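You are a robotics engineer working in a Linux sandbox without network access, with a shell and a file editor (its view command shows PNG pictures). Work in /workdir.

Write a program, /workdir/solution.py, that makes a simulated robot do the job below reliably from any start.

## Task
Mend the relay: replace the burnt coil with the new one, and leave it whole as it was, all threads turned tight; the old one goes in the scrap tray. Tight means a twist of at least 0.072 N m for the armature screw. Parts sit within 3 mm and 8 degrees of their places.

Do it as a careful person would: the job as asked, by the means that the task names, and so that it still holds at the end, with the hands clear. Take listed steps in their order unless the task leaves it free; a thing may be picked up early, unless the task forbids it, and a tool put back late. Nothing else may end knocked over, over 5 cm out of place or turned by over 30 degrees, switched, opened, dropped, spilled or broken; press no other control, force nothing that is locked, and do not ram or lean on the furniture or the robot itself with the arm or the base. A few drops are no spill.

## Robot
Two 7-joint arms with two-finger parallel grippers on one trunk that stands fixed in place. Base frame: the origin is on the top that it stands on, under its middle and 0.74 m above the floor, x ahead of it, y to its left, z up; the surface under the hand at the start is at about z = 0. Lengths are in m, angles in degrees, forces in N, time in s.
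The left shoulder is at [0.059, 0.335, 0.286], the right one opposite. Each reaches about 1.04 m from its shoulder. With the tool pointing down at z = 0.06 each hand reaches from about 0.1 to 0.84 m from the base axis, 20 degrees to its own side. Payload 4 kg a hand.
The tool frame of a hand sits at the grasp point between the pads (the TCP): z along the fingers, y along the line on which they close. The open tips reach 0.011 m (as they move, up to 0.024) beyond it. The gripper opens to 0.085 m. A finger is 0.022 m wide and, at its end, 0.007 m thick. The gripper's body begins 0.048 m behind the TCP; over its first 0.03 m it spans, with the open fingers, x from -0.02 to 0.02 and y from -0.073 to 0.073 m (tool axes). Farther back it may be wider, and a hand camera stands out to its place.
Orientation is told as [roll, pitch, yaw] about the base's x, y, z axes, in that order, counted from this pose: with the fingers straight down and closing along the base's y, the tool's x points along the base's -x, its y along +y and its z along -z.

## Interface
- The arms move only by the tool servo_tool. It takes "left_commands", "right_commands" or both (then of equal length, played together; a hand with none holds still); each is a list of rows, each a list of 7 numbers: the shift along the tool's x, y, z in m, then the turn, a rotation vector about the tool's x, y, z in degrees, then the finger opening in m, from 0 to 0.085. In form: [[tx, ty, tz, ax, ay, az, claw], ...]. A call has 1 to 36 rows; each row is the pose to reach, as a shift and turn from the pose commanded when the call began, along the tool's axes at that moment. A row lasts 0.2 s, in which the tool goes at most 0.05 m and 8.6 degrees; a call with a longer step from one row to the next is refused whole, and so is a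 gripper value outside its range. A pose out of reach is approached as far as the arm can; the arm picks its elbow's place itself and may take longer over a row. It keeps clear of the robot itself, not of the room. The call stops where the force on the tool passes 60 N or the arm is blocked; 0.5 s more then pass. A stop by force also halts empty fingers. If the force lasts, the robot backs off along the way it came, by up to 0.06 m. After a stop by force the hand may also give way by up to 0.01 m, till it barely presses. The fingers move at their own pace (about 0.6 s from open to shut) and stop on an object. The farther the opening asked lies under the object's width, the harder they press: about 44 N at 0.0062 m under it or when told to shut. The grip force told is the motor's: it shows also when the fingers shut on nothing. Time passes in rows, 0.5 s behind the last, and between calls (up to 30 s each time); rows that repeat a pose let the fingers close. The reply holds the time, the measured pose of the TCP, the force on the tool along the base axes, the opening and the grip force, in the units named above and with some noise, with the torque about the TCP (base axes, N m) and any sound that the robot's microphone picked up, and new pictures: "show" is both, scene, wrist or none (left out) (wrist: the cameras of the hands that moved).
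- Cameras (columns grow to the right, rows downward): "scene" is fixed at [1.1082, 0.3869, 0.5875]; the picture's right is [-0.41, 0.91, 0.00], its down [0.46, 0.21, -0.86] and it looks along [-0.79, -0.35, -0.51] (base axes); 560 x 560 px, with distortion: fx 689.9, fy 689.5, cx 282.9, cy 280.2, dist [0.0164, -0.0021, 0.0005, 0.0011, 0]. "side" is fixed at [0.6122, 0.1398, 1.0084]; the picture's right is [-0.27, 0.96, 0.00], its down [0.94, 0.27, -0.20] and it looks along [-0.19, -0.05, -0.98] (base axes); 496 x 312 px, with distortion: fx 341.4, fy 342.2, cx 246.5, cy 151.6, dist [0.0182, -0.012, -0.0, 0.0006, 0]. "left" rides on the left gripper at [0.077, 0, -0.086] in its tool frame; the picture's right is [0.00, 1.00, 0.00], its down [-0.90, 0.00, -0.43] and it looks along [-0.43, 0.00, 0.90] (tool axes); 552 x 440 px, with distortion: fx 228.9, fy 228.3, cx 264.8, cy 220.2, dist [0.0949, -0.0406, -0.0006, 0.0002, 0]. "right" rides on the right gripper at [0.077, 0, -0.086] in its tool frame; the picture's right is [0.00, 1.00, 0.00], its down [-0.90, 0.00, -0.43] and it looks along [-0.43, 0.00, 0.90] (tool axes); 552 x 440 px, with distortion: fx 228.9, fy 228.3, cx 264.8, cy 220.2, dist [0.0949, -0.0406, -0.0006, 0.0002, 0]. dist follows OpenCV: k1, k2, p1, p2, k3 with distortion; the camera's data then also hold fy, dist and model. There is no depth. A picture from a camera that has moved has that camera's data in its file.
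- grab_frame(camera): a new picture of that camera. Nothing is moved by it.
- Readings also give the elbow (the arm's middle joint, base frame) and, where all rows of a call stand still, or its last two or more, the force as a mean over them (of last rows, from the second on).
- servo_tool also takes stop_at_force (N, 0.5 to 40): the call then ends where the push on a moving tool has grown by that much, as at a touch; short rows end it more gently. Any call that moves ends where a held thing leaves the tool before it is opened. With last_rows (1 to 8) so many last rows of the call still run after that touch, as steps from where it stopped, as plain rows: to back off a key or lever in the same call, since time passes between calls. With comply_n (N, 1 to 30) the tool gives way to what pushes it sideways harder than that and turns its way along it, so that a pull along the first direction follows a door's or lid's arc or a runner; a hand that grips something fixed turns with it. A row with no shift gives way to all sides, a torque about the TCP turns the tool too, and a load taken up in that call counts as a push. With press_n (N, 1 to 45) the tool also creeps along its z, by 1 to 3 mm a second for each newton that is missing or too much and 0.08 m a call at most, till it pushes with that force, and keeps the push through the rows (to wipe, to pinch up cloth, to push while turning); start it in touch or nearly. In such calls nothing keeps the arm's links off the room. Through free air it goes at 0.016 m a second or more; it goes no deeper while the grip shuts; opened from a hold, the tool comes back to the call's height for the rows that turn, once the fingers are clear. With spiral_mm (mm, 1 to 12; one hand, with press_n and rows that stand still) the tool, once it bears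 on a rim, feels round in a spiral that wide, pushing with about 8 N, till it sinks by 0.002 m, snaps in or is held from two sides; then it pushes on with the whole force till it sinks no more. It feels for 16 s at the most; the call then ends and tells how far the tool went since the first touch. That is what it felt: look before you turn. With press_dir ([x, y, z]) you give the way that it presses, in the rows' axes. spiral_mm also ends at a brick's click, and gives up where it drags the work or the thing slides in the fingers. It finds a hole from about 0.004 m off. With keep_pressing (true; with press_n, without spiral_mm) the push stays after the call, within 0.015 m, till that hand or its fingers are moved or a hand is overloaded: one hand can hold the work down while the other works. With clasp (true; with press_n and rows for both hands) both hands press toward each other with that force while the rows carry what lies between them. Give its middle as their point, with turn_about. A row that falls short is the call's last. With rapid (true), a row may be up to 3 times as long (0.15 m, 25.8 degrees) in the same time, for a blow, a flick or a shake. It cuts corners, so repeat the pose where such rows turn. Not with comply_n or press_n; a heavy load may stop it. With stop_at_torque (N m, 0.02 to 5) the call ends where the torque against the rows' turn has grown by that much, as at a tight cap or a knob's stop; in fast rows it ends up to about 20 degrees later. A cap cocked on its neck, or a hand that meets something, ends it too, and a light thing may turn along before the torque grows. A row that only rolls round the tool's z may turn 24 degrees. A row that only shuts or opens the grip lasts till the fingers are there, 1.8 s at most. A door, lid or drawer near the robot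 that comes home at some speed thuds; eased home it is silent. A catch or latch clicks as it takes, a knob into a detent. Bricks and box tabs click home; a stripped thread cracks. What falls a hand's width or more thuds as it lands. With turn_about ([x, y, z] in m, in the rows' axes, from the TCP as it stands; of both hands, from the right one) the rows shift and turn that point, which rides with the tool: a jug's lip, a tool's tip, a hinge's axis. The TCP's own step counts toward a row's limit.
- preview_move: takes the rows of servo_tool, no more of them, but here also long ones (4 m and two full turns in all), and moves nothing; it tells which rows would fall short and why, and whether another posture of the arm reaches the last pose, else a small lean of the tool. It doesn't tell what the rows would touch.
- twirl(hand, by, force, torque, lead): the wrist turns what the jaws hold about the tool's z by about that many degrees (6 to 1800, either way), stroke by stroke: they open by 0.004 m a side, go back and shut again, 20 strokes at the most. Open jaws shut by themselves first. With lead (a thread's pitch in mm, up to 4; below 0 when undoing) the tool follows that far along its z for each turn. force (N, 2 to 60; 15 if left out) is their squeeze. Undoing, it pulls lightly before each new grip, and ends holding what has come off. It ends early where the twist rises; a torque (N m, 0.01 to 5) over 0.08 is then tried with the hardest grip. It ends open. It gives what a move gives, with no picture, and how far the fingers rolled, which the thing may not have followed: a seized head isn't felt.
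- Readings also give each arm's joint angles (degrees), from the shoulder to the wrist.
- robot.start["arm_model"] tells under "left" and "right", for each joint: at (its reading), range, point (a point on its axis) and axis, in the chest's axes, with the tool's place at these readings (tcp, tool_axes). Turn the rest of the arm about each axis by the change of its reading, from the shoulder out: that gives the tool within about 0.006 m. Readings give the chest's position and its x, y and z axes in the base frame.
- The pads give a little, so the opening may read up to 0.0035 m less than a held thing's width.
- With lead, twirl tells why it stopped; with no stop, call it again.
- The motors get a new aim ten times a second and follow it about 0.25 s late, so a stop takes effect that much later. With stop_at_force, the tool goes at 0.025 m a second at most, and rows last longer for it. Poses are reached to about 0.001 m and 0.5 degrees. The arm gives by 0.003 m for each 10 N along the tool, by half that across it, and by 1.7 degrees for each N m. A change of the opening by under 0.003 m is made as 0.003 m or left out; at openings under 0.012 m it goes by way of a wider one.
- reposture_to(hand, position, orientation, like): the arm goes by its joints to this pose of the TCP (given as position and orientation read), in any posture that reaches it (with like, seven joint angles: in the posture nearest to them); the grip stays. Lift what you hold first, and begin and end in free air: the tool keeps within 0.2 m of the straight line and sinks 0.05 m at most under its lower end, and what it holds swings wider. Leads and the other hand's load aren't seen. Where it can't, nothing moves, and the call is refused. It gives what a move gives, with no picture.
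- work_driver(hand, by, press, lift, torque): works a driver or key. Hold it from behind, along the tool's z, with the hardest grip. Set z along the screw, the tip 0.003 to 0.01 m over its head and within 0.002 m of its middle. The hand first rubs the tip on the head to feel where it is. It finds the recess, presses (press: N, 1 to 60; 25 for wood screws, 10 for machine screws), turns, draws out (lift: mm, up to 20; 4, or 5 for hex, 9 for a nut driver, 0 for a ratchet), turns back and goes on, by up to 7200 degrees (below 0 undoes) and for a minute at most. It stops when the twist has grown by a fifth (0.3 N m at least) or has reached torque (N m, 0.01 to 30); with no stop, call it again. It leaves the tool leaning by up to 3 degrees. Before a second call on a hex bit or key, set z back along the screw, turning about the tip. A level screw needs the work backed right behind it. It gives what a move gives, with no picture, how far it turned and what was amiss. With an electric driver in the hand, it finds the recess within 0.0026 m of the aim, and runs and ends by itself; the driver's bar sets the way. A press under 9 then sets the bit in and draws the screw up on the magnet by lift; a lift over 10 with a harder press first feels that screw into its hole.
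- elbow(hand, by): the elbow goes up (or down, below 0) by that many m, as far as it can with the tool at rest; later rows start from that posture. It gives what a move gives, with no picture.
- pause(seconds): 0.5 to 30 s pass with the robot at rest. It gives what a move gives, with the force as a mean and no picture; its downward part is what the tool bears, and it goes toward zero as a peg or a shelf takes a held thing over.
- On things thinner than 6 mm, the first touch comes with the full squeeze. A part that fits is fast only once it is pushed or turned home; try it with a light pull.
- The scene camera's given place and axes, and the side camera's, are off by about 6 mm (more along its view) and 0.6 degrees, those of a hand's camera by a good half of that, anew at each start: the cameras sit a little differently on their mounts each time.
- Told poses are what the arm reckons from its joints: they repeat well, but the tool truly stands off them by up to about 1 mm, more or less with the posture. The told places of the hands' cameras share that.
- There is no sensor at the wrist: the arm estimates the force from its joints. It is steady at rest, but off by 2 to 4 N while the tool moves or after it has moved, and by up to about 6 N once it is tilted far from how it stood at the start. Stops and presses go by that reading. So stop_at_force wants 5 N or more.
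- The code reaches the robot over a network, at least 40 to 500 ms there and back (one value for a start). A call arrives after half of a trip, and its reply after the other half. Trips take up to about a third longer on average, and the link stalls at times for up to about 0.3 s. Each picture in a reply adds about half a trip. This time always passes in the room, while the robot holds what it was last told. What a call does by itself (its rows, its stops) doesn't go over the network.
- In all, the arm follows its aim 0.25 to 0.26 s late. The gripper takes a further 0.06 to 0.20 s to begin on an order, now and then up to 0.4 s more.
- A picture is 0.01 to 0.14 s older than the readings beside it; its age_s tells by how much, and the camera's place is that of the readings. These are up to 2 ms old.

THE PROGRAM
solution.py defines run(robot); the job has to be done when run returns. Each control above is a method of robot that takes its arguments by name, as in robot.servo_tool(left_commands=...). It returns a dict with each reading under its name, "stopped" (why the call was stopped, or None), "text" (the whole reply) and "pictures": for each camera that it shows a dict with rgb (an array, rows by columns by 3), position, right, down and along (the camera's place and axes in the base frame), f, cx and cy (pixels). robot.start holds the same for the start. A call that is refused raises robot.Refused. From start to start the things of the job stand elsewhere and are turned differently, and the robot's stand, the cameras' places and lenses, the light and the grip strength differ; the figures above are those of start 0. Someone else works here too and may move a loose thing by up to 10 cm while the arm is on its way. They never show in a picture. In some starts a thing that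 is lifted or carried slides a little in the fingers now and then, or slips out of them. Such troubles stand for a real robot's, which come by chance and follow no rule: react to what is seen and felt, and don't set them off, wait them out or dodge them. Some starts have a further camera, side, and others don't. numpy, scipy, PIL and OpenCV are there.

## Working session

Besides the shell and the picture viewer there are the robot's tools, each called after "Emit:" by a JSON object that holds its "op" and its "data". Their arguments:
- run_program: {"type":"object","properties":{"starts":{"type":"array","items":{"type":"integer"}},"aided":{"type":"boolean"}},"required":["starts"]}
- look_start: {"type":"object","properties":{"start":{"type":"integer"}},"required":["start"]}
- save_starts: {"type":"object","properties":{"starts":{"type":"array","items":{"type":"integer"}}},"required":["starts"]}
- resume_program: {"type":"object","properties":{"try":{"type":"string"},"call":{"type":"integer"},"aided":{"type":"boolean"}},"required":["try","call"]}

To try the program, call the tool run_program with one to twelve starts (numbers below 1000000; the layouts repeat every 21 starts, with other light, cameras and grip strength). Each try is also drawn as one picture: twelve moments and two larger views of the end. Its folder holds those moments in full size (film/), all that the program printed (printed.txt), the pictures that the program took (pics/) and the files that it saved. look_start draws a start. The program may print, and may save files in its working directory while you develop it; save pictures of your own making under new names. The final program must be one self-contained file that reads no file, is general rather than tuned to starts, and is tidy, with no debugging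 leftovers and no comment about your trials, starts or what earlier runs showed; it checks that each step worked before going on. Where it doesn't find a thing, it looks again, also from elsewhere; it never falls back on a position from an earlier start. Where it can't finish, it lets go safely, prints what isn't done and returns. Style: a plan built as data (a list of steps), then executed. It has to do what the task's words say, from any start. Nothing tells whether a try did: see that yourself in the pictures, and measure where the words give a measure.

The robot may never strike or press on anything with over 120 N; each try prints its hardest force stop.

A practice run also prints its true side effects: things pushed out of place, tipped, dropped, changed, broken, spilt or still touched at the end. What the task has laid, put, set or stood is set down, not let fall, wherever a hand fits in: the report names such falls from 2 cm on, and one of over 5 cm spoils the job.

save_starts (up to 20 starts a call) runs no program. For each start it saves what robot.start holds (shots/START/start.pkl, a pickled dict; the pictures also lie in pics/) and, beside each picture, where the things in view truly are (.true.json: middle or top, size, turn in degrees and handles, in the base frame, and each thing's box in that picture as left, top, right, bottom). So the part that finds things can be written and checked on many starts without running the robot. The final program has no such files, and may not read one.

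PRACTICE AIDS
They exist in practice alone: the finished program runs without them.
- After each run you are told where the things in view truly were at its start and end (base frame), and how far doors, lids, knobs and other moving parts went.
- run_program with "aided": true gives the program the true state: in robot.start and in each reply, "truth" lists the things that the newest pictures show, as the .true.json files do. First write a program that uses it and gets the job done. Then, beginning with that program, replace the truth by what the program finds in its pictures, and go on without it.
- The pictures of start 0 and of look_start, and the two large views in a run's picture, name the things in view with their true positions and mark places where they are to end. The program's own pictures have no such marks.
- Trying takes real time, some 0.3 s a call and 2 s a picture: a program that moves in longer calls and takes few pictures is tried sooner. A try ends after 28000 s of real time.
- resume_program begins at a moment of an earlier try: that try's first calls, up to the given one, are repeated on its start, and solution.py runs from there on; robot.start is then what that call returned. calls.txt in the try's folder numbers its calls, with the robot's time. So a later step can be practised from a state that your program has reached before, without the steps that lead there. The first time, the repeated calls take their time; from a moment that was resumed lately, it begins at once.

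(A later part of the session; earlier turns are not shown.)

View /workdir/runs/025_start38/film.png

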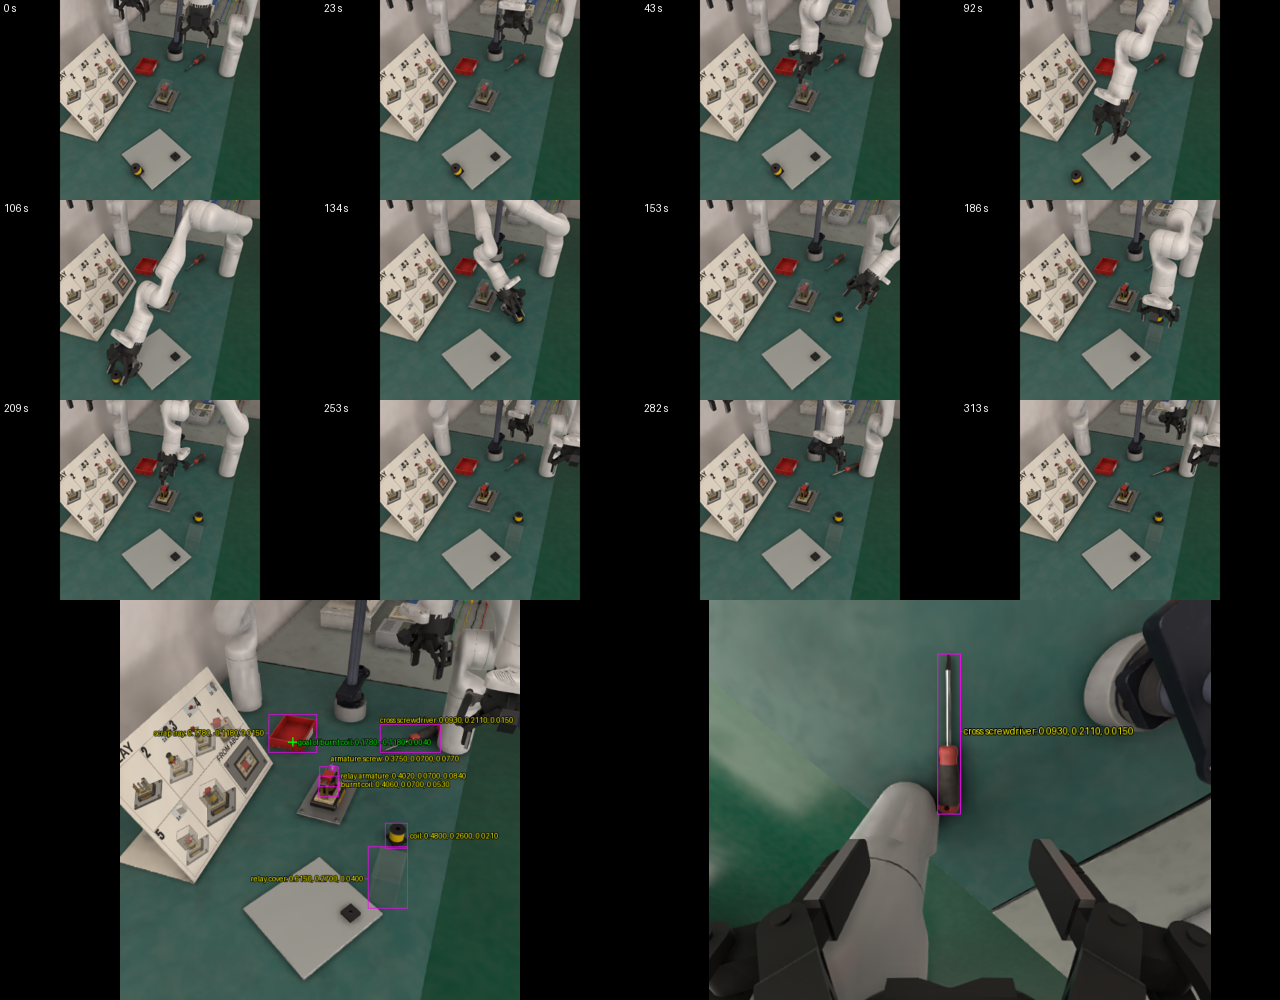

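```bash
cd /workdir && ls && wc -l dev/m_*.py && cat dev/m_geom.py dev/m_hand.py
```

```text
__pycache__
crop.py
dev
lg
m.png
m1.png
mk
mkx
montage.py
pics
py
runs
shots
solution.py
st
start0
sub.py
t1.py
t2.py
t3.py
t4.py
t5.py
  342 dev/m_bench.py
  140 dev/m_find.py
  142 dev/m_geom.py
  199 dev/m_hand.py
  451 dev/m_job.py
   50 dev/m_parts.py
  160 dev/m_shape.py
  182 dev/m_view.py
 1666 total
import functools
import itertools
import math

import cv2
import numpy as np
from scipy.spatial.transform import Rotation

DOWN = np.diag([-1.0, 1.0, -1.0])
STILL = np.eye(4)


class Retry(Exception):
    """A step went wrong in a way that another attempt can mend."""


class Slipped(Retry):
    """The held thing is no longer between the fingers."""


class Unscrew(Retry):
    """The work has to be taken up again from undoing the screw."""


class Stuck(Exception):
    """The job cannot go on."""


# ---------------------------------------------------------------- geometry

def vec(*v):
    return np.array(v, float)


def norm(v):
    return float(np.linalg.norm(v))


def rot(*degrees):
    return cv2.Rodrigues(np.radians(vec(*degrees)))[0]


def rotvec(R):
    return np.degrees(Rotation.from_matrix(R[:3, :3]).as_rotvec())


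def frame(p=(0, 0, 0), R=np.eye(3)):
    T = np.eye(4)
    T[:3, :3], T[:3, 3] = R, p
    return T


def shift(x=0, y=0, z=0):
    return frame((x, y, z))


def turn(x=0, y=0, z=0):
    return frame(R=rot(x, y, z))


def inv(T):
    return frame(-T[:3, :3].T @ T[:3, 3], T[:3, :3].T)


def apply(T, points):
    return np.asarray(points, float) @ T[:3, :3].T + T[:3, 3]


def facing(roll=0, pitch=0, yaw=0):
    """Tool axes for an orientation as the robot tells it."""
    return Rotation.from_euler('xyz', [roll, pitch, yaw], degrees=True).as_matrix() @ DOWN


def down(p, yaw=0, pitch=0):
    return frame(p, facing(0, pitch, yaw))


def flat(x, y, z=0, yaw=0):
    return frame((x, y, z), rot(0, 0, yaw))


def at_height(T, z):
    return frame((T[0, 3], T[1, 3], z), T[:3, :3])


def heading(T):
    return math.degrees(math.atan2(T[1, 0], T[0, 0]))


def twist_about_z(R):
    return math.degrees(math.atan2(R[1, 0] - R[0, 1], R[0, 0] + R[1, 1]))


def wrap(angle, period=360):
    return (angle + period / 2) % period - period / 2


class Arm:
    """Kinematics of one arm, to choose elbow-up postures."""

    def __init__(self, start, side):
        model, chest = start['arm_model'][side], vec(*start['chest position'])
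        self.sense = 1 if side == 'left' else -1
        self.rest = vec(*model['at'])
        self.limit = np.array(model['range'], float)
        self.points = np.array(model['point']) + chest
        self.axes = np.array([vec(*a) / norm(a) for a in model['axis']])
        axes = Rotation.from_matrix(np.array(model['tool_axes']).T).as_matrix()
        self.tool = frame(vec(*model['tcp']) + chest, axes)
        self.shoulder = self.points[1]

    def forward(self, joints):
        T, points, axes = np.eye(4), [], []
        for p, a, change in zip(self.points, self.axes, joints - self.rest):
            points.append(apply(T, p))
            axes.append(T[:3, :3] @ a)
            R = rot(*(a * change))
            T = T @ frame(p - R @ p, R)
        return T @ self.tool, np.array(points), np.array(axes)

    def posture(self, goal):
        """Joint angles for a tool pose, the elbow as high as the limits allow, or None."""
        wrist = goal[:3, 3] - 0.31 * goal[:3, 2] - self.shoulder
        q = vec(-self.sense * math.degrees(math.atan2(wrist[1], wrist[0])), 30, 0, 90, 0, 60, 0)
        q[6] = self.sense * twist_about_z(self.forward(q)[0][:3, :3].T @ goal[:3, :3])
        free = [0, 1, 3, 4, 5, 6]
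        for swivel in (0, 15, -15, 30, -30):
            q[2] = swivel
            for _ in range(40):
                T, points, axes = self.forward(q)
                error = np.r_[goal[:3, 3] - T[:3, 3], 0.3 * np.radians(rotvec(goal[:3, :3] @ T[:3, :3].T))]
                if norm(error) < 1e-4:
                    break
                J = np.vstack([np.cross(axes, T[:3, 3] - points).T, 0.3 * axes.T])[:, free]
                step = np.degrees(J.T @ np.linalg.solve(J @ J.T + 1e-4 * np.eye(6), error))
                q[free] += step * min(1, 17 / np.abs(step).max())
            else:
                return None
            q = wrap(q)
            if (q > self.limit[:, 0] + 4).all() and (q < self.limit[:, 1] - 4).all():
                return q
        return None


# ---------------------------------------------------------------- motion

WIDE = 0.085
SAFE_HEIGHT = 0.18


class Link:
    """The robot's controls and its newest readings."""

    def __init__(self, robot):
        self.robot, self.readings = robot, robot.start

    def call(self, control, **arguments):
        reply = getattr(self.robot, control)(**arguments)
        self.readings = reply
        return reply


class Hand:
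    """One arm with its gripper and camera. Poses are given as the left arm reckons them."""

    def __init__(self, link, side):
        self.link, self.side = link, side
        self.arm = Arm(link.robot.start, side)
        self.offset = np.zeros(3)
        picture = link.robot.start['pictures'][side]
        axes = Rotation.from_matrix(np.array([picture[k] for k in ('right', 'down', 'along')]).T).as_matrix()
        self.mount = inv(self.pose) @ frame(picture['position'], axes)
        self.opening = self.room = WIDE
        self.part = self.held = self.held_width = None

    def read(self, name):
        return self.link.readings[f'{self.side}_{name}']

    @property
    def pose(self):
        return frame(self.read('position') - self.offset, facing(*self.read('orientation')))

    @property
    def width(self):
        return self.read('gripper_width')

    def reaches(self, goal):
        return self.arm.posture(goal) is not None

    def cramped(self, goal):
        return norm(apply(goal, (0, 0, -0.31)) - self.arm.shoulder) < 0.31

    def check_hold(self):
        if self.part:
            self.part.pose = self.pose @ self.held
            if self.width < self.held_width - 0.006 or 'left the tool' in (self.link.readings['stopped'] or ''):
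                part, self.part = self.part, None
                part.lose()
                raise Slipped(f'the {part.name} slipped from the {self.side} hand')

    def send(self, steps, **options):
        rows = [[float(v) for v in (*D[:3, 3], *rotvec(D), self.opening)] for D in steps]
        reply = self.link.call('servo_tool', **{f'{self.side}_commands': rows}, **options)
        self.check_hold()
        return reply

    def path(self, goals, step, degrees):
        """Eased straight legs through the goals, rolling the way that the wrist has room for."""
        at, wrist, poses = self.pose, self.read('joint angles')[6], []
        for goal in goals:
            R = at[:3, :3].T @ goal[:3, :3]
            roll = twist_about_z(R)
            swing = rotvec(R @ rot(0, 0, -roll))
            if abs(wrist + self.arm.sense * roll) > 200:
                roll -= math.copysign(360, roll)
            wrist += self.arm.sense * roll
            way = goal[:3, 3] - at[:3, 3]
            count = math.ceil(1.3 * max(norm(way) / step, math.hypot(norm(swing), roll) / degrees, 0.5))
            for u in np.linspace(0, 1, count + 1)[1:]:
                u -= 0.3 * math.sin(2 * math.pi * u) / (2 * math.pi)
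                poses.append(frame(at[:3, 3] + u * way, at[:3, :3] @ rot(*(u * swing)) @ rot(0, 0, u * roll)))
            at = goal
        return poses

    def play(self, poses, show):
        base = self.pose
        while poses:
            n = 1
            while n < min(36, len(poses)) and norm(rotvec(inv(base) @ poses[n])) < 170:
                n += 1
            rows, poses = poses[:n], poses[n:]
            reply = self.send([inv(base) @ T for T in rows], **({'show': show} if show and not poses else {}))
            base = rows[-1]
            if reply['stopped']:
                raise Retry(f'the {self.side} hand was stopped: {reply["stopped"]}')

    def move(self, *goals, step=None, rest=0, show=None):
        """Through the goals, and once more to the last one if the hand ends off it."""
        for way in (goals, goals[-1:]):
            self.play(self.path(way, step or (0.025 if self.part else 0.045), 8) + [goals[-1]] * rest, show)
            miss = inv(goals[-1]) @ self.pose
            if norm(miss[:3, 3]) < 0.006 and norm(rotvec(miss)) < 3:
                return
        raise Retry(f'the {self.side} hand fell short of its goal')

    def travel(self, goal):
        """Through free air to a pose, ending with the elbow up."""
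        joints = self.arm.posture(goal)
        if joints is None:
            raise Retry(f'a pose is out of the {self.side} hand\'s reach')
        angles = Rotation.from_matrix(goal[:3, :3] @ DOWN).as_euler('xyz', degrees=True)
        try:
            reply = self.link.call('reposture_to', hand=self.side, position=(goal[:3, 3] + self.offset).tolist(),
                                   orientation=angles.tolist(), like=joints.tolist())
        except self.link.robot.Refused:
            self.move(goal)
            return
        self.check_hold()
        if reply['stopped']:
            raise Retry(f'the {self.side} arm was stopped: {reply["stopped"]}')

    def rise(self, height):
        if self.pose[2, 3] < height - 0.002:
            self.move(at_height(self.pose, height))

    def go(self, goal):
        """Up, across above everything, and down to a pose."""
        self.rise(SAFE_HEIGHT)
        self.travel(at_height(goal, max(goal[2, 3], SAFE_HEIGHT)))
        if goal[2, 3] < SAFE_HEIGHT:
            self.move(goal)

    def settle(self, goal, point=(0, 0, 0), tolerance=0.0004):
        """Bring a point that rides with the tool to where it is at the goal."""
        for _ in range(3):
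            error = apply(goal, point) - apply(self.pose, point)
            if not tolerance < norm(error) < 0.01:
                break
            self.send([frame(self.pose[:3, :3].T @ error * 0.8)] * 3)

    def slide(self, rise, step, **options):
        """Straight up or down."""
        way = self.pose[2, :3] * rise
        count = min(36, math.ceil(abs(rise) / step))
        return self.send([frame(way * (i + 1) / count) for i in range(count)], **options)

    def advance(self, goal):
        """Straight to a pose that is turned as the tool is, unless something is in the way."""
        way = (inv(self.pose) @ goal)[:3, 3]
        count = min(36, math.ceil(norm(way) / 0.004))
        return not self.send([frame(way * (i + 1) / count) for i in range(count)], stop_at_force=8)['stopped']

    def lower(self, goal):
        """Set the held part down where it should touch at the goal; gives how far above that the hand ends."""
        height, over = goal[2, 3], shift(z=0.013) @ goal
        if self.pose[2, 3] < height + 0.02 or self.advance(over):
            self.settle(over, apply(self.held, self.part.middle))
        for _ in range(4):
            before = self.pose[2, 3]
            stopped = self.slide(max(height - 0.012 - before, -0.03), 0.001, stop_at_force=5)['stopped']
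            if self.pose[2, 3] < height + 0.002 or stopped and self.pose[2, 3] > before - 0.001:
                break
        return self.pose[2, 3] - height

    def press(self, force, **options):
        return self.send([STILL] * 5, press_n=force, **options)

    def close(self, width):
        """Shut the fingers on something of this width, or open them again; tells whether it was there."""
        self.room, self.opening = self.opening, 0
        self.send([STILL] * 2)
        gripped = abs(self.width - width) < 0.0045
        if not gripped:
            self.let_go()
        return gripped

    def take(self, part, held):
        self.part, self.held, self.held_width = part, held, self.width
        part.state = 'held'

    def let_go(self):
        self.opening, self.part = self.room, None
        self.send([STILL] * 2)

    def look(self, *goals):
        if goals:
            self.move(*goals, rest=2, show='wrist')
        else:
            self.send([STILL] * 2, show='wrist')
        return View(self.link.readings['pictures'][self.side], self)

    def aimed(self, target, distance, axes):
        """The tool pose with these axes whose camera has the target in the middle of its picture."""
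        return frame(target - axes @ apply(self.mount, (0, 0, distance)), axes)

    def leaning(self, target, lean=None, roll=0):
        """Tool axes that point down and away from the shoulder; with no roll the camera is on the far side."""
        away = target[:2] - self.arm.shoulder[:2]
        if lean is None:
            lean = np.clip((norm(away) - 0.64) * 190, 0, 45)
        return facing(0, -lean, math.degrees(math.atan2(away[1], away[0]))) @ rot(0, 0, 180 + roll)
```

```bash
cd /workdir && cat dev/m_job.py
```

```text
# ---------------------------------------------------------------- the job

SCREW_X = -0.025
HALF_PITCH = 0.00035
# Heights over the table of a driver's tip that sits in the screw.
TIGHT, HALFWAY, UNDONE = 0.081, 0.0833, 0.0854
TIP = vec(0, 0, 0.168)
HANDLE_WIDTH = 0.0285
AIMS = 0.001 * np.array([(0, 0), (1, 0), (-1, 0), (0, 1), (0, -1), (0, 0), (2, 0), (-2, 0), (0, 2), (0, -2)])


class Job(Bench):
    """The steps of the repair. Each one can be begun again after a setback."""

    def __init__(self, robot):
        super().__init__(robot)
        self.level = TIGHT
        self.driver_place = None
        self.tab_trust = None
        self.snapped = False

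    def survey(self):
        left = self.left
        self.make_room(left)
        self.overviews = []
        for station in STATIONS:
            left.go(station)
            self.overviews.append(left.look())
        self.spot_out(self.relay, self.overviews)
        views = self.overviews + self.measure(left)[::4]
        for part in (self.cover, self.armature, self.burnt):
            part.pose, part.state = self.seat(part), 'fitted'
        for part in (self.tray, self.driver, self.coil):
            self.spot_out(part, views)

    def spot_out(self, part, views):
        part.lose()
        if not self.accept(part, *best_of(self.search(part, view, AHEAD, 0.6) for view in views)):
            self.find(part)

    def measure_relay(self):
        self.measure(self.left)
        self.measure(self.right)

    # ------------------------------------------------------------ the parts

    def lift(self, part):
        """Take a part in the left hand and draw it off what it stands on."""
        left = self.left
        self.find(part)
        screwed_on = part is self.armature and part.state == 'fitted'
        self.pick(left, part)
        if not screwed_on:
            left.slide(0.012, 0.002)
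            return
        gripped = left.pose
        stopped = left.slide(0.012, 0.001, stop_at_force=8)['stopped']
        if not stopped:
            self.review_hold(left)
        if stopped or apply(inv(self.relay.pose) @ left.pose @ left.held, (-0.033, 0, 0))[2] < 0.08:
            left.advance(gripped)
            self.release(left, 'fitted', self.seat(part))
            raise Unscrew('the screw still holds the armature')

    def set_aside(self, name):
        part = self.parts[name]
        for _ in range(4):
            if part.state == 'parked':
                return
            self.lift(part)
            self.set_down(self.left)
        raise Retry(f'the {name} does not stand')

    def ready_coil(self):
        """Stand the new coil on the table, and turn its frame so that its tabs are on the y sides."""
        left, coil = self.left, self.coil
        if coil.state == 'parked' and self.tab_trust is not None:
            return
        self.tab_trust = None
        self.set_aside(coil.name)
        contrast, first = {}, 225 + wrap(heading(coil.pose) - 225, 90)
        for yaw in (first, first + 90):
            goal = left.aimed(apply(coil.pose, (0, 0, 0.015)), 0.17, facing(0, -40, yaw))
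            goal[2, 3] += max(self.relief(None, 0.01).sunk(apply(goal, hand_points(WIDE))) + 0.01, 0)
            if not contrast:
                left.go(goal)
            view = left.look(goal)
            if self.follow(coil, view) > 0.01 or coil.state != 'parked':
                raise Retry('the new coil has been moved')
            side = 90 * round((yaw + 180 - heading(coil.pose)) / 90)
            contrast[side % 180] = tab_contrast(view, coil.pose @ turn(z=side)) + 0.03
        left.move(left.pose @ shift(z=-0.04))
        self.tab_trust = min(abs(math.log(contrast[90] / contrast[0])), 2)
        if contrast[0] > contrast[90]:
            coil.pose = coil.pose @ turn(z=90)

    def in_tray(self, part):
        point = apply(inv(self.tray.pose), part.centre)
        return (abs(point) < (0.055, 0.04, 0.04)).all()

    def scrap_coil(self):
        left, burnt, tray = self.left, self.burnt, self.tray
        self.find(tray)
        self.find(burnt)
        if self.in_tray(burnt):
            return
        if burnt.state != 'fitted':
            self.set_aside(burnt.name)
        self.lift(burnt)

        def place():
            square = flat(*tray.pose[:3, 3], wrap(heading(tray.pose), 180)) @ shift(0.015, 0, 0.004)
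            return self.facing_left_arm(square)

        via = [down((self.relay.pose[0, 3] - 0.09, self.relay.pose[1, 3], 0.1), 180)]
        for _ in range(3):
            self.carry(left, *via, shift(z=0.04) @ place() @ inv(left.held))
            via = []
            if self.follow(tray, left.look()) < 0.008:
                break
        if abs(self.bring(left, place())) > 0.009:
            tray.lose()
            raise Retry('the burnt coil did not reach the floor of the tray')
        self.follow(burnt, self.release(left, 'parked', place()))
        if not self.in_tray(burnt):
            raise Retry('the burnt coil is not in the tray')

    def facing_left_arm(self, place):
        """The place of a held part that is the same both ways round, the way that has the camera on the far side."""
        return place if (place @ inv(self.left.held))[0, 0] > 0 else place @ turn(z=180)

    def too_high(self, place):
        return (self.left.pose @ self.left.held - place)[2, 3]

    def confirm_seated(self, part, place):
        self.follow(part, self.release(self.left, 'fitted', place))
        miss = inv(place) @ part.pose
        if part.state != 'fitted' or norm(miss[:2, 3]) > 0.0027 or abs(heading(miss)) > 6:
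            part.state = 'loose'
            raise Retry(f'the {part.name} does not sit in its place')

    def fit_coil(self):
        left, coil = self.left, self.coil
        self.find(coil)
        if coil.state == 'fitted':
            return
        self.ready_coil()
        self.lift(coil)
        seat = self.facing_left_arm(self.seat(coil))
        if self.bring(left, seat) > 0.003:
            left.press(8, spiral_mm=4)
        left.press(12)
        if self.too_high(seat) > 0.0025:
            self.tab_trust -= 1.5
            if self.tab_trust < 0:
                self.tab_trust, left.held = 1, left.held @ turn(z=90)
            raise Retry('the new coil does not go into its socket')
        self.confirm_seated(coil, seat)

    def fit_armature(self):
        armature = self.armature
        self.find(armature)
        if armature.state == 'fitted':
            return
        self.set_aside(armature.name)
        self.lift(armature)
        if self.bring(self.left, self.seat(armature)) > 0.003:
            raise Retry('the armature does not lie down on its posts')
        self.confirm_seated(armature, self.seat(armature))
        self.level = UNDONE

    def snap(self, forces):
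        self.snapped = any('heard: snap' in self.left.press(force)['text'] for force in forces)

    def fit_cover(self):
        left, cover = self.left, self.cover
        if self.snapped:
            return
        self.find(cover)
        if cover.state != 'fitted':
            self.set_aside(cover.name)
        self.lift(cover)
        seat = self.facing_left_arm(self.seat(cover))
        if self.bring(left, seat) > 0.004:
            left.press(8, spiral_mm=5)
        if self.too_high(seat) > 0.008:
            raise Retry('the cover does not go over the relay')
        self.snap((15, 23, 30))
        if not self.snapped and self.too_high(seat) > 0.004:
            raise Retry('the cover does not go onto the base')
        self.release(left, 'fitted', seat)
        if not self.snapped:
            self.push_cover_home()

    def push_cover_home(self):
        """Press on the cover's top with the shut fingers."""
        left = self.left
        touch = self.seat(self.cover) @ down((0, 0, self.cover.high[2] + 0.023), 180)
        left.opening = 0
        left.move(shift(z=0.03) @ touch, rest=4)
        left.advance(shift(z=-0.003) @ touch)
        self.snap((20, 35, 45))
        high = (left.pose - touch)[2, 3]
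        left.slide(0.04, 0.01)
        if not self.snapped and high > 0.001:
            raise Retry('the cover does not snap on')

    # ------------------------------------------------------------ the driver

    @property
    def wielding(self):
        """Whether the left hand holds the driver from behind."""
        return self.left.part is self.driver and self.left.held[2, 2] > 0.9

    def meeting(self):
        """The poses of the right and the left hand in which they pass the driver."""
        right = frame((0.35, self.relay.pose[1, 3] + 0.15, 0.15), rot(0, 0, 8) @ rot(45, 0, 0) @ facing(0, 0, 90))
        return right, right @ inv(DRIVER_GRIP) @ self.driver.rests[0] @ inv(driver_in_hand(TIP))

    def hand_over(self, giver, taker, goal, held):
        taker.move(goal @ shift(z=-0.06), rest=1)
        arrived = taker.advance(goal)
        if arrived:
            taker.settle(goal)
        giver.check_hold()
        if not (arrived and taker.close(HANDLE_WIDTH)):
            raise Retry(f'the {taker.side} hand did not get hold of the driver')
        taker.take(self.driver, held)
        giver.let_go()

    def fetch_driver(self):
        """The right hand picks the driver up across its handle and passes it to the left one."""
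        left, right, driver = self.left, self.right, self.driver
        give, take = self.meeting()
        self.find(driver)
        lying = driver.pose @ inv(driver.rests[0])
        driver.pose, driver.state = flat(*lying[:2, 3], self.top, heading(lying)) @ driver.rests[0], 'parked'
        self.pick(right, driver)
        self.driver_place = right.pose @ right.held
        right.slide(0.01, 0.002)
        right.rise(0.15)
        right.travel(give)
        right.settle(give)
        left.opening = 0.05
        left.travel(take @ shift(z=-0.1))
        self.hand_over(right, left, take, driver_in_hand(TIP))

    def gauge_tip(self):
        """Measure with the right camera where the driver's tip is in the left hand."""
        left, right = self.left, self.right
        give, take = self.meeting()
        if norm((left.pose - take)[:3, 3]) > 0.02:
            left.slide(0.04, 0.01)
            left.travel(shift(z=0.06) @ take)
            left.move(take)
        if norm((right.pose - give)[:3, 3]) > 0.12:
            right.opening = 0.06
            right.travel(at_height(give @ shift(z=-0.14), 0.33))
            right.move(give @ shift(z=-0.14))
        right.move(give @ shift(z=-0.07), give @ shift(0.06, 0, -0.07))
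        sightings = []
        for rolls in ((90,), (0, -90), (0,)):
            left.move(*(take @ turn(z=roll) for roll in rolls), rest=2)
            sightings.append((right.look(), left.pose))
        score, tip = best_of(locate_tip(sightings, left.held[:3, 3] + (0, 0, dz)) for dz in (0, -0.012, 0.012))
        right.move(give @ shift(z=-0.07))
        if score < 0.28:
            raise Retry('the right camera does not show the driver\'s tip')
        left.held = driver_in_hand(tip)

    def return_driver(self):
        """Lay the driver back where it was taken from, out of whichever hand, or from where it has fallen."""
        left, right, driver = self.left, self.right, self.driver
        if self.wielding:
            self.gauge_tip()
            give, take = self.meeting()
            slid = TIP - left.held[:3, 3]
            closer = min(slid[2], 0.008)
            offer = take @ shift(0.28 * slid[0], 0.28 * slid[1], closer)
            left.move(offer, rest=1)
            left.settle(offer)
            self.hand_over(left, right, give, shift(x=closer - slid[2]) @ inv(DRIVER_GRIP) @ driver.rests[0])
            left.move(offer @ shift(z=-0.1), step=0.03)
        elif self.driver_place is None:
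            return
        elif right.part is None:
            self.find(driver)
            if not any(right.reaches(goal @ shift(z=-0.14)) for goal in self.grips(right, driver)[0]):
                self.lift(driver)
                self.set_down(left)
            self.pick(right, driver)
            if self.armature.state == 'fitted':
                self.armature.lose()
        self.make_room(right)
        if right.pose[2, 3] > 0.1:
            right.travel(at_height(self.driver_place @ inv(right.held), 0.15))
        self.bring(right, self.driver_place)
        self.follow(driver, self.release(right, 'parked', self.driver_place))
        if norm(driver.centre - apply(self.driver_place, driver.middle)) > 0.025:
            raise Retry('the driver does not lie in its place')
        self.driver_place = None

    def stroke(self, sense, aim, force):
        """Set the tip on the screw and turn it; gives the tip's height while it presses, and whether the screw is tight."""
        left, tip = self.left, self.left.held[:3, 3]
        goal = self.relay.pose @ down((SCREW_X + aim[0], aim[1], self.level + 0.008), 150 + 90 * sense) @ frame(-tip)
        if norm((left.pose - goal)[:2, 3]) > 0.03:
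            self.make_room(left)
            left.move(shift(z=0.07) @ left.pose)
            left.travel(shift(z=0.06) @ goal)
        left.move(goal, step=0.01, rest=1)
        left.settle(goal, tip)
        wrist = left.read('joint angles')[6]

        def twist(degrees, rows, torque):
            steps = [STILL] * 5 + [turn(z=sense * degrees * (i + 1) / rows) for i in range(rows)]
            stop = {'stop_at_torque': torque} if sense > 0 else {}
            return 'torque' in (left.send(steps, press_n=force, turn_about=tip.tolist(), **stop)['stopped'] or '')

        stopped = twist(90 if sense > 0 and self.level < TIGHT + 0.0008 else 179.9, 22, 0.3)
        level = apply(inv(self.relay.pose) @ left.pose, tip)[2]
        tight = stopped and twist(24, 12, 0.25)
        left.slide(0.008, 0.003)
        back = np.clip(left.arm.sense * (wrist - left.read('joint angles')[6]), -179.9, 179.9)
        left.send([turn(z=back * min(i + 1, 9) / 9) for i in range(10)])
        return level, tight

    def strokes(self, sense):
        """Work the screw. After each stroke with the tip in the recess, give its heights since it was last gauged."""
        levels, misses, aim, stalls = [], [], 0, 0
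        self.gauge_tip()
        for _ in range(70):
            level, tight = self.stroke(sense, AIMS[aim % len(AIMS)], min(6 + 3 * stalls, 12))
            change = level - self.level + sense * HALF_PITCH
            if abs(change) < 0.001 if levels else change < 0.0016:
                self.level, misses = level, []
                levels.append(level)
                yield levels, tight
                idle = len(levels) > 6 and sense * (levels[-7] - level) < 0.0005
                if not idle or sense < 0 and level > HALFWAY:
                    continue
                stalls, aim = stalls + 1, aim + 1
                if sense > 0 and level > HALFWAY and stalls > 1:
                    raise Unscrew('the screw does not find its thread')
            elif not levels:
                misses.append(level)
                aim += 1
                if len(misses) < 5:
                    continue
                self.level, misses = min(misses), []
            self.gauge_tip()
            levels = []
        raise Retry('the screw does not follow the driver')

    def undo_screw(self):
        if not self.wielding:
            self.return_driver()
            self.find(self.armature)
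            if self.armature.state != 'fitted':
                return
            self.fetch_driver()
        needed = (UNDONE - self.level) / HALF_PITCH + 2
        for count, (levels, _) in enumerate(self.strokes(-1), 1):
            if count >= needed and len(levels) > 3 and levels[-1] > HALFWAY and levels[-1] - levels[-4] < 0.0006:
                return

    def tighten_screw(self):
        if not self.wielding:
            self.return_driver()
            self.fit_armature()
            self.fetch_driver()
        for levels, tight in self.strokes(1):
            if tight and levels[-1] > HALFWAY:
                raise Unscrew('the screw binds before it is down')
            if tight:
                return

    # ------------------------------------------------------------ setbacks and the end

    def recover(self):
        """Draw the empty hands back, and put down what the hands hold but for a driver that is at work."""
        for hand in (self.right, self.left):
            if hand.part is None and hand.pose[2, 3] < 0.22:
                if hand.opening == 0:
                    hand.let_go()
                hand.move(hand.pose @ shift(z=-0.09), step=0.02)
        if self.right.part:
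            self.return_driver()
        if self.left.part and not self.wielding:
            self.set_down(self.left)

    def clear_hands(self):
        self.make_room(self.left)
        self.make_room(self.right)

    def give_up(self):
        def lay_down(hand):
            if hand.part:
                hand.advance(at_height(hand.pose, self.top + 0.025))
                hand.let_go()
            hand.rise(SAFE_HEIGHT)

        for action in (self.recover, self.return_driver, lambda: lay_down(self.left), lambda: lay_down(self.right)):
            try:
                action()
            except (Retry, Stuck, self.link.robot.Refused):
                continue


PLAN = [
    ('look the table over', Job.survey),
    ('stand the new coil ready', Job.ready_coil),
    ('take the cover off', Job.set_aside, 'cover'),
    ('measure the open relay', Job.measure_relay),
    ('undo the armature screw', Job.undo_screw),
    ('put the screwdriver back', Job.return_driver),
    ('take the armature off', Job.set_aside, 'armature'),
    ('put the burnt coil in the scrap tray', Job.scrap_coil),
    ('fit the new coil', Job.fit_coil),
    ('put the armature on', Job.fit_armature),
    ('tighten the armature screw', Job.tighten_screw),
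    ('put the screwdriver back again', Job.return_driver),
    ('snap the cover on', Job.fit_cover),
    ('take the hands clear', Job.clear_hands),
]
MOST_SETBACKS = 8


def run(robot):
    job, setbacks = Job(robot), [0] * len(PLAN)
    index, troubled = 0, False
    while index < len(PLAN):
        text, action, *arguments = PLAN[index]
        try:
            if troubled:
                job.recover()
            action(job, *arguments)
            index, troubled = index + 1, False
        except (Retry, Stuck, robot.Refused) as trouble:
            print(f'{text}: {trouble}')
            setbacks[index] += 1
            if isinstance(trouble, Stuck) or setbacks[index] > MOST_SETBACKS:
                job.give_up()
                print('Not done:', '; '.join(step[0] for step in PLAN[index:]))
                return
            if isinstance(trouble, Unscrew):
                index = [step[1] for step in PLAN].index(Job.undo_screw)
            troubled = True
    print('The relay is mended.')
```

```bash
cd /workdir && cat dev/m_bench.py
```

```text
# ---------------------------------------------------------------- finding, taking and putting

LEVEL = (0.004, 0.004, 0, 0, 0, 5)
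FREE = (0.004, 0.004, 0.004, 5, 5, 5)
LEANS = [turn(14 * math.cos(a), 14 * math.sin(a)) for a in np.arange(8) * np.pi / 4]
AHEAD = vec(0.48, 0.1, 0)
STATIONS = [down((0.6, 0.17, 0.28), 10, -15), down((0.32, 0.17, 0.32)), down((0.36, 0.17, 0.33), 180)]
RIGHT_REST = down((0.42, -0.29, 0.42), 180)
DRIVER_GRIP = down((-0.019, 0, 0.026), 180)

# The TCP's height over an upright part's foot, the opening to come with and the width to expect.
GRIPS = {'cover': (0.05, WIDE, 0.055), 'armature': (0.0255, 0.045, 0.022),
         'burnt coil': (0.04, 0.055, 0.034), 'new coil': (0.026, 0.06, 0.036)}


class Bench:
    """What is known of the things on the table, and how the hands handle them."""

    def __init__(self, robot):
        self.link = Link(robot)
        self.left, self.right = Hand(self.link, 'left'), Hand(self.link, 'right')
        self.parts = make_parts()
        self.relay, self.cover, self.armature, self.burnt, self.coil, self.driver, self.tray = self.parts.values()
        self.overviews = []

    @property
    def top(self):
        return 0 if self.relay.pose is None else self.relay.pose[2, 3]

    def seat(self, part):
        return self.relay.pose @ SEATS[part.name]

    def seated(self, part):
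        """Whether the part's pose is that of its place in the relay."""
        if part.name not in SEATS:
            return False
        miss = inv(self.seat(part)) @ part.pose
        return norm(miss[:3, 3]) < 0.004 and miss[2, 2] > 0.99 and abs(wrap(heading(miss), part.period)) < 8

    def besides(self, part):
        return [p for p in self.parts.values() if p is not part and p.state != 'lost']

    def in_front(self, part, pose):
        """The shapes that may hide the part, leaving out the one that it is in."""
        def contains(other):
            point = apply(inv(other.pose) @ pose, part.middle)
            return (point > other.low).all() and (point < other.high).all()

        return [([*p.solids, *p.unseen], p.pose) for p in self.besides(part) if not contains(p)]

    def relief(self, part, margin):
        return Relief(self.besides(part), self.top, margin)

    # ------------------------------------------------------------ seeing

    def may_lean(self, part):
        return part.state in ('loose', 'lost') and part not in (self.relay, self.cover, self.tray)

    def fit(self, part, view, pose):
        """The likeness and pose of the part's edges in a view; it leans no other way unless it clearly does."""
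        others = self.in_front(part, pose)
        level = refine(part, view, pose, LEVEL, others)
        if not self.may_lean(part):
            return level
        tilted = refine(part, view, level[1], FREE, others)
        return tilted if tilted[0] > level[0] + 0.03 else level

    def match(self, part, view, pose):
        """The likeness and pose of the part in a view, close to this pose. A loose one may be raised or propped up."""
        others, centre = self.in_front(part, pose), apply(pose, part.middle)
        kinds, starts = [[pose]], [pose]
        if self.may_lean(part) and part is not self.driver:
            plumb, ray = about(part, pose, turn(*lean_of(pose))), centre - view.pose[:3, 3]
            foot = apply(plumb, part.points)[:, 2].min() - self.top
            low, between, high = (frame(ray * (height - foot) / ray[2]) @ plumb for height in (0, 0.004, 0.008))
            kinds += [[low], [high]] + [[about(part, between, lean) for lean in LEANS[i::2]] for i in (0, 1)]
        step = turn_step(part, view, centre)
        for kind in kinds:
            turned = [about(part, start, turn(z=step * i)) for start in kind for i in range(-2, 3)]
            starts.append(ranked(part, view, turned, 0.012, others)[0][1])
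        fits = [self.fit(part, view, start) for start in starts]
        return max(fits, key=lambda fit: fit[0] - 0.005 * min(norm(lean_of(fit[1])), 14))

    def search(self, part, view, near, radius, wrong=()):
        """The likeness and pose of what looks most like the part in a view, away from places known to be wrong."""
        taken = np.vstack([AHEAD + 9, *(apply(p.pose, p.points) for p in self.besides(part) if p is not self.relay)])
        found = []
        for rest in part.rests:
            poses, tried, fits = guesses(part, rest, view, self.top, near, radius), [*wrong] * 3, []
            if rest is STILL and part.colour and part.name in SEATS:
                poses.append(self.seat(part))
            for _, pose in ranked(part, view, poses, 0.015):
                centre = apply(pose, part.middle)
                if (np.linalg.norm(taken - centre, axis=1).min() > 0.01
                        and sum(norm(centre - other) < 0.03 for other in tried) < 3):
                    tried.append(centre)
                    fits.append(self.fit(part, view, pose))
                if len(fits) == 6:
                    break
            score, pose = best_of(fits)
            if score > 0.5 * part.sure:
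                score, pose = self.match(part, view, pose)
            found.append((score * (1 if rest is part.rests[0] else 0.85), pose))
        return best_of(found)

    def accept(self, part, score, pose):
        if score > part.sure:
            part.pose = pose
            part.state = 'fitted' if self.seated(part) else 'loose'
        return score > part.sure

    def vantages(self, point, distance, rolls):
        """Poses from which the left camera sees a point, the hand keeping to the open part of the table."""
        target = vec(max(point[0], 0.3), max(point[1], AHEAD[1]), point[2])
        poses = [self.left.aimed(target, distance, self.left.leaning(target, roll=roll)) for roll in rolls]
        return [pose for pose in poses if self.left.reaches(pose)]

    def find(self, part):
        """Look for a lost part, first around where it was, then all over the table; two views have to agree."""
        if part.state != 'lost':
            return
        left, wrong, plan = self.left, [], []
        self.make_room(left)
        left.opening = WIDE
        near = AHEAD if part.pose is None else vec(*part.centre[:2], self.top)
        if part.pose is not None:
            plan = [(pose, near, 0.25) for pose in self.vantages(near, 0.33, (0, -70, 70))]
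        if part is not self.cover or norm(near - self.relay.pose[:3, 3]) > 0.05:
            aside = [shift(0.04, 0.07) @ station @ turn(z=-40) for station in STATIONS]
            plan += [(pose, near if part is self.cover else AHEAD, 0.6) for pose in STATIONS[::-1] + aside]
        for station, around, radius in plan:
            left.go(station)
            score, pose = self.search(part, left.look(), around, radius, wrong)
            if score > 0.85 * part.sure:
                for vantage in self.vantages(apply(pose, part.middle), 0.24, (35, -35)):
                    left.go(vantage)
                    if self.accept(part, *self.match(part, left.look(), pose)):
                        return
                wrong.append(apply(pose, part.middle))
        if part is not self.cover or norm(near - self.relay.pose[:3, 3]) > 0.05:
            raise Stuck(f'the {part.name} is nowhere to be seen')
        part.pose, part.state = self.seat(part), 'fitted'

    def follow(self, part, view):
        """Bring the part's pose up to date from a view; gives how far it is from where it was thought to be."""
        before = part.centre
        score, pose = self.match(part, view, part.pose)
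        if score < part.sure:
            state, part.state = part.state, 'loose'
            wider, elsewhere = self.search(part, view, before, 0.16)
            if wider > max(part.sure, score + 0.1):
                pose = elsewhere
            elif score > 0.7 * part.sure:
                part.state = state
            else:
                part.lose()
                raise Retry(f'the {part.name} is not where it was')
        part.pose = pose
        return norm(part.centre - before)

    def measure(self, hand):
        """Look at the relay from all round, to learn its pose as this arm reckons it and how the camera sits."""
        self.make_room(hand)
        hand.opening = WIDE
        target, views = apply(self.relay.pose, (0, 0, 0.04)), []
        for roll, lean, distance in ((150, 10, 0.27), (60, 5, 0.2), (-30, 15, 0.2), (-120, 5, 0.2), (-120, 20, 0.28)):
            goal = hand.aimed(target, distance, hand.leaning(target, lean, roll))
            if not views:
                hand.go(goal)
            views.append(hand.look(goal))
        mount = hand.mount
        score, pose = calibrate(hand, self.relay, views)
        if score < self.relay.sure:
            hand.mount = mount
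            raise Retry(f'the {hand.side} camera does not show the relay clearly')
        if hand is self.left:
            self.relay.pose = pose
            for part in self.parts.values():
                if part.state == 'fitted':
                    part.pose = self.seat(part)
        else:
            hand.offset = hand.offset + (pose - self.relay.pose)[:3, 3]
        return views

    # ------------------------------------------------------------ handling

    def make_room(self, hand):
        """Take the other hand out of this one's way."""
        if hand is self.left:
            other, goal = self.right, RIGHT_REST
        else:
            other, goal = self.left, down((0.48, self.relay.pose[1, 3] + 0.33, 0.3), 180)
        if norm((other.pose - goal)[:3, 3]) > 0.02:
            other.rise(0.2)
            if other is self.right:
                if other.pose[0, 3] > 0.3:
                    other.rise(0.34)
                else:
                    other.travel(down((0.36, -0.08, 0.36), 180))
            other.travel(goal)

    def best(self, hand, goals, width, part):
        """Which of these tool poses, given in order of preference, the arm takes with the least trouble."""
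        relief, points = self.relief(part, 0.006), hand_points(width)

        def trouble(i):
            return (not hand.reaches(goals[i]), max(math.ceil(relief.sunk(apply(goals[i], points)) / 0.004), 0),
                    hand.cramped(goals[i]))

        return min(range(len(goals)), key=trouble)

    def grips(self, hand, part):
        """Ways to take the part as it lies: tool poses, the opening to come with and the width to expect."""
        pose = part.pose
        if part is self.driver:
            return [pose @ inv(part.rests[0]) @ DRIVER_GRIP @ turn(z=roll) for roll in (0, 180)], 0.06, 0.028
        height, opening, width = GRIPS[part.name]
        if pose[2, 2] < 0.8:
            ups = [pose[:3, 2]] if pose[2, 2] > -0.6 else [pose[:3, 1], -pose[:3, 1]]
            point = part.centre if part is self.armature else apply(pose, (0, 0, 0.032))
            goals = [down(point, math.degrees(math.atan2(-up[1], -up[0])), -30) for up in ups]
            floor = max(self.top, apply(pose, part.points)[:, 2].min()) + 0.002
            width = 0.07 if part is self.armature else 0.034
            lowest = apply(goals[0], hand_points(width))[:, 2].min()
            return [goal @ shift(z=min(lowest - floor, 0) / 0.87) for goal in goals], min(width + 0.026, WIDE), width
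        if part.state == 'loose' and part in (self.coil, self.burnt):
            point = apply(pose, (0, 0, 0.033))
            return [frame(point, rot(0, 0, swing) @ hand.leaning(point)) @ shift(z=-0.006)
                    for swing in (0, 25, -25, 55, -55, 90, -90, 180)], 0.06, 0.034
        yaws = (0, 180) if (part is self.armature) == (pose[0, 0] > 0) else (180, 0)
        return [pose @ down((0, 0, height), yaw) for yaw in yaws], opening, width

    def pick(self, hand, part):
        """Close the hand on the part, following it with the camera on the way in."""
        self.find(part)
        self.make_room(hand)
        goals, opening, width = self.grips(hand, part)
        state, fixed = part.state, part.state == 'fitted' and part is not self.armature
        proper = state == 'fitted' or state == 'parked' and part is self.driver
        choice = 0 if proper else self.best(hand, goals, opening, part)

        def goal():
            return self.grips(hand, part)[0][choice]

        def look(*goals):
            view = hand.look(*goals)
            if self.follow(part, view) > 0.02 or part.state != state:
                raise Retry(f'the {part.name} has been moved')

        hand.opening = WIDE
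        hand.go(goal() @ shift(z=-0.14))
        if not fixed:
            look()
        hand.opening = opening
        if not fixed:
            look(goal() @ shift(z=-0.05))
        hand.move(goal() @ shift(z=-0.05), rest=1)
        if not hand.advance(goal() @ shift(z=-0.001)):
            if not fixed:
                part.lose()
            raise Retry(f'the fingers met something on their way to the {part.name}')
        hand.settle(goal())
        if not fixed:
            look()
            if norm((goal() - hand.pose)[:3, 3]) > 0.006:
                raise Retry(f'the {part.name} has shifted')
        if not hand.close(width):
            part.lose()
            raise Retry(f'the grip on the {part.name} is not right')
        round_side = part is self.driver or state == 'loose' and part in (self.coil, self.burnt)
        hand.take(part, pinched(part, inv(hand.pose) @ part.pose, round_side))

    def review_hold(self, hand):
        if hand.part in (self.armature, self.burnt, self.coil):
            hand.held = in_fingers(hand.part, hand.look(), hand.held)

    def carry(self, hand, *goals):
        """Take what the hand holds to above the last goal, as low as the other things allow."""
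        relief = self.relief(hand.part, 0.016)
        points = np.vstack([apply(hand.held, hand.part.points), hand_points(hand.width)])
        poses = [hand.pose] + hand.path(goals, 0.02, 7)
        heights = []
        for pose in poses:
            body = apply(pose, points)
            heights.append(pose[2, 3] + max(relief.sunk(body) + 0.016, self.top + 0.026 - body[:, 2].min()))
        heights[0], heights[-1] = max(heights[0], poses[0][2, 3]), max(heights[-1], poses[-1][2, 3] + 0.02)
        hill = np.minimum(np.maximum.accumulate(heights), np.maximum.accumulate(heights[::-1])[::-1])
        hand.move(*(at_height(pose, hill[max(i - 1, 0):i + 2].max()) for i, pose in enumerate(poses)), rest=1)

    def bring(self, hand, place, *via):
        """Carry the held part over a place and lower it till it touches; gives how much too high it stands."""
        self.carry(hand, *via, place @ inv(hand.held))
        held = hand.held
        self.review_hold(hand)
        if hand.held is not held:
            self.carry(hand, place @ inv(hand.held))
        return hand.lower(place @ inv(hand.held))

    def release(self, hand, state, pose):
        """Let go, back off and give a view of the part."""
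        part = hand.part
        hand.let_go()
        part.state, part.pose = state, pose
        hand.move(hand.pose @ shift(z=-0.05), step=0.02)
        hand.opening = WIDE
        return hand.look(hand.pose @ shift(z=-0.04))

    def spot(self, part):
        """A bare place on the open side of the relay, near the one that suits this part."""
        x, y = self.relay.pose[:2, 3]
        wish = {self.coil: (0.48, y + 0.19), self.cover: (0.62, y + 0.2), self.armature: (x + 0.03, y + 0.1),
                self.burnt: (x - 0.06, y + 0.11), self.driver: (0.36, y + 0.13)}[part]
        wish, relief = vec(*wish, self.top), self.relief(part, 0.04)
        reach = norm(part.high - part.low) / 2 + 0.005
        disc = np.array([p for p in grid(reach, 0.006) if norm(p) < reach])

        def cost(spot):
            points = spot + disc
            seen = [view.clutter(points) for view in self.overviews if view.sees(points).all()]
            return norm(spot - wish) + min(seen, default=0.1) + (relief.sunk(points) > 0.003) * (1 - norm(spot - wish))

        return min((s for s in wish + grid(0.16, 0.02) if 0.085 < s[1] - y < 0.215 and 0.35 < s[0] < 0.72), key=cost)

    def set_down(self, hand):
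        """Put the held part on a bare spot, as nearly upright as the grip allows."""
        part = hand.part
        self.review_hold(hand)
        for rest in (part.rests[0], turn(x=90), turn(x=-90), turn(y=90), turn(y=-90), turn(x=180)):
            tool = rest @ inv(hand.held)
            if tool[2, 2] < -0.35 and tool[2, 0] > -0.7:
                break
        lowest = min(apply(rest, part.points)[:, 2].min(), apply(tool, hand_points(hand.width))[:, 2].min() + 0.001)
        origin = frame(-vec(*apply(rest, part.middle)[:2], lowest)) @ rest
        spot = self.spot(part)
        places = [flat(*spot, yaw + 45 * (part is self.coil)) @ origin for yaw in (0, 90, 180, 270)]
        places.sort(key=lambda place: norm(rotvec(place @ inv(hand.pose @ hand.held))))
        place = places[self.best(hand, [place @ inv(hand.held) for place in places], hand.width + 0.02, part)]
        self.bring(hand, place)
        place = shift(z=self.top - apply(place, part.points)[:, 2].min()) @ place
        self.follow(part, self.release(hand, 'parked' if rest is STILL else 'loose', place))
```

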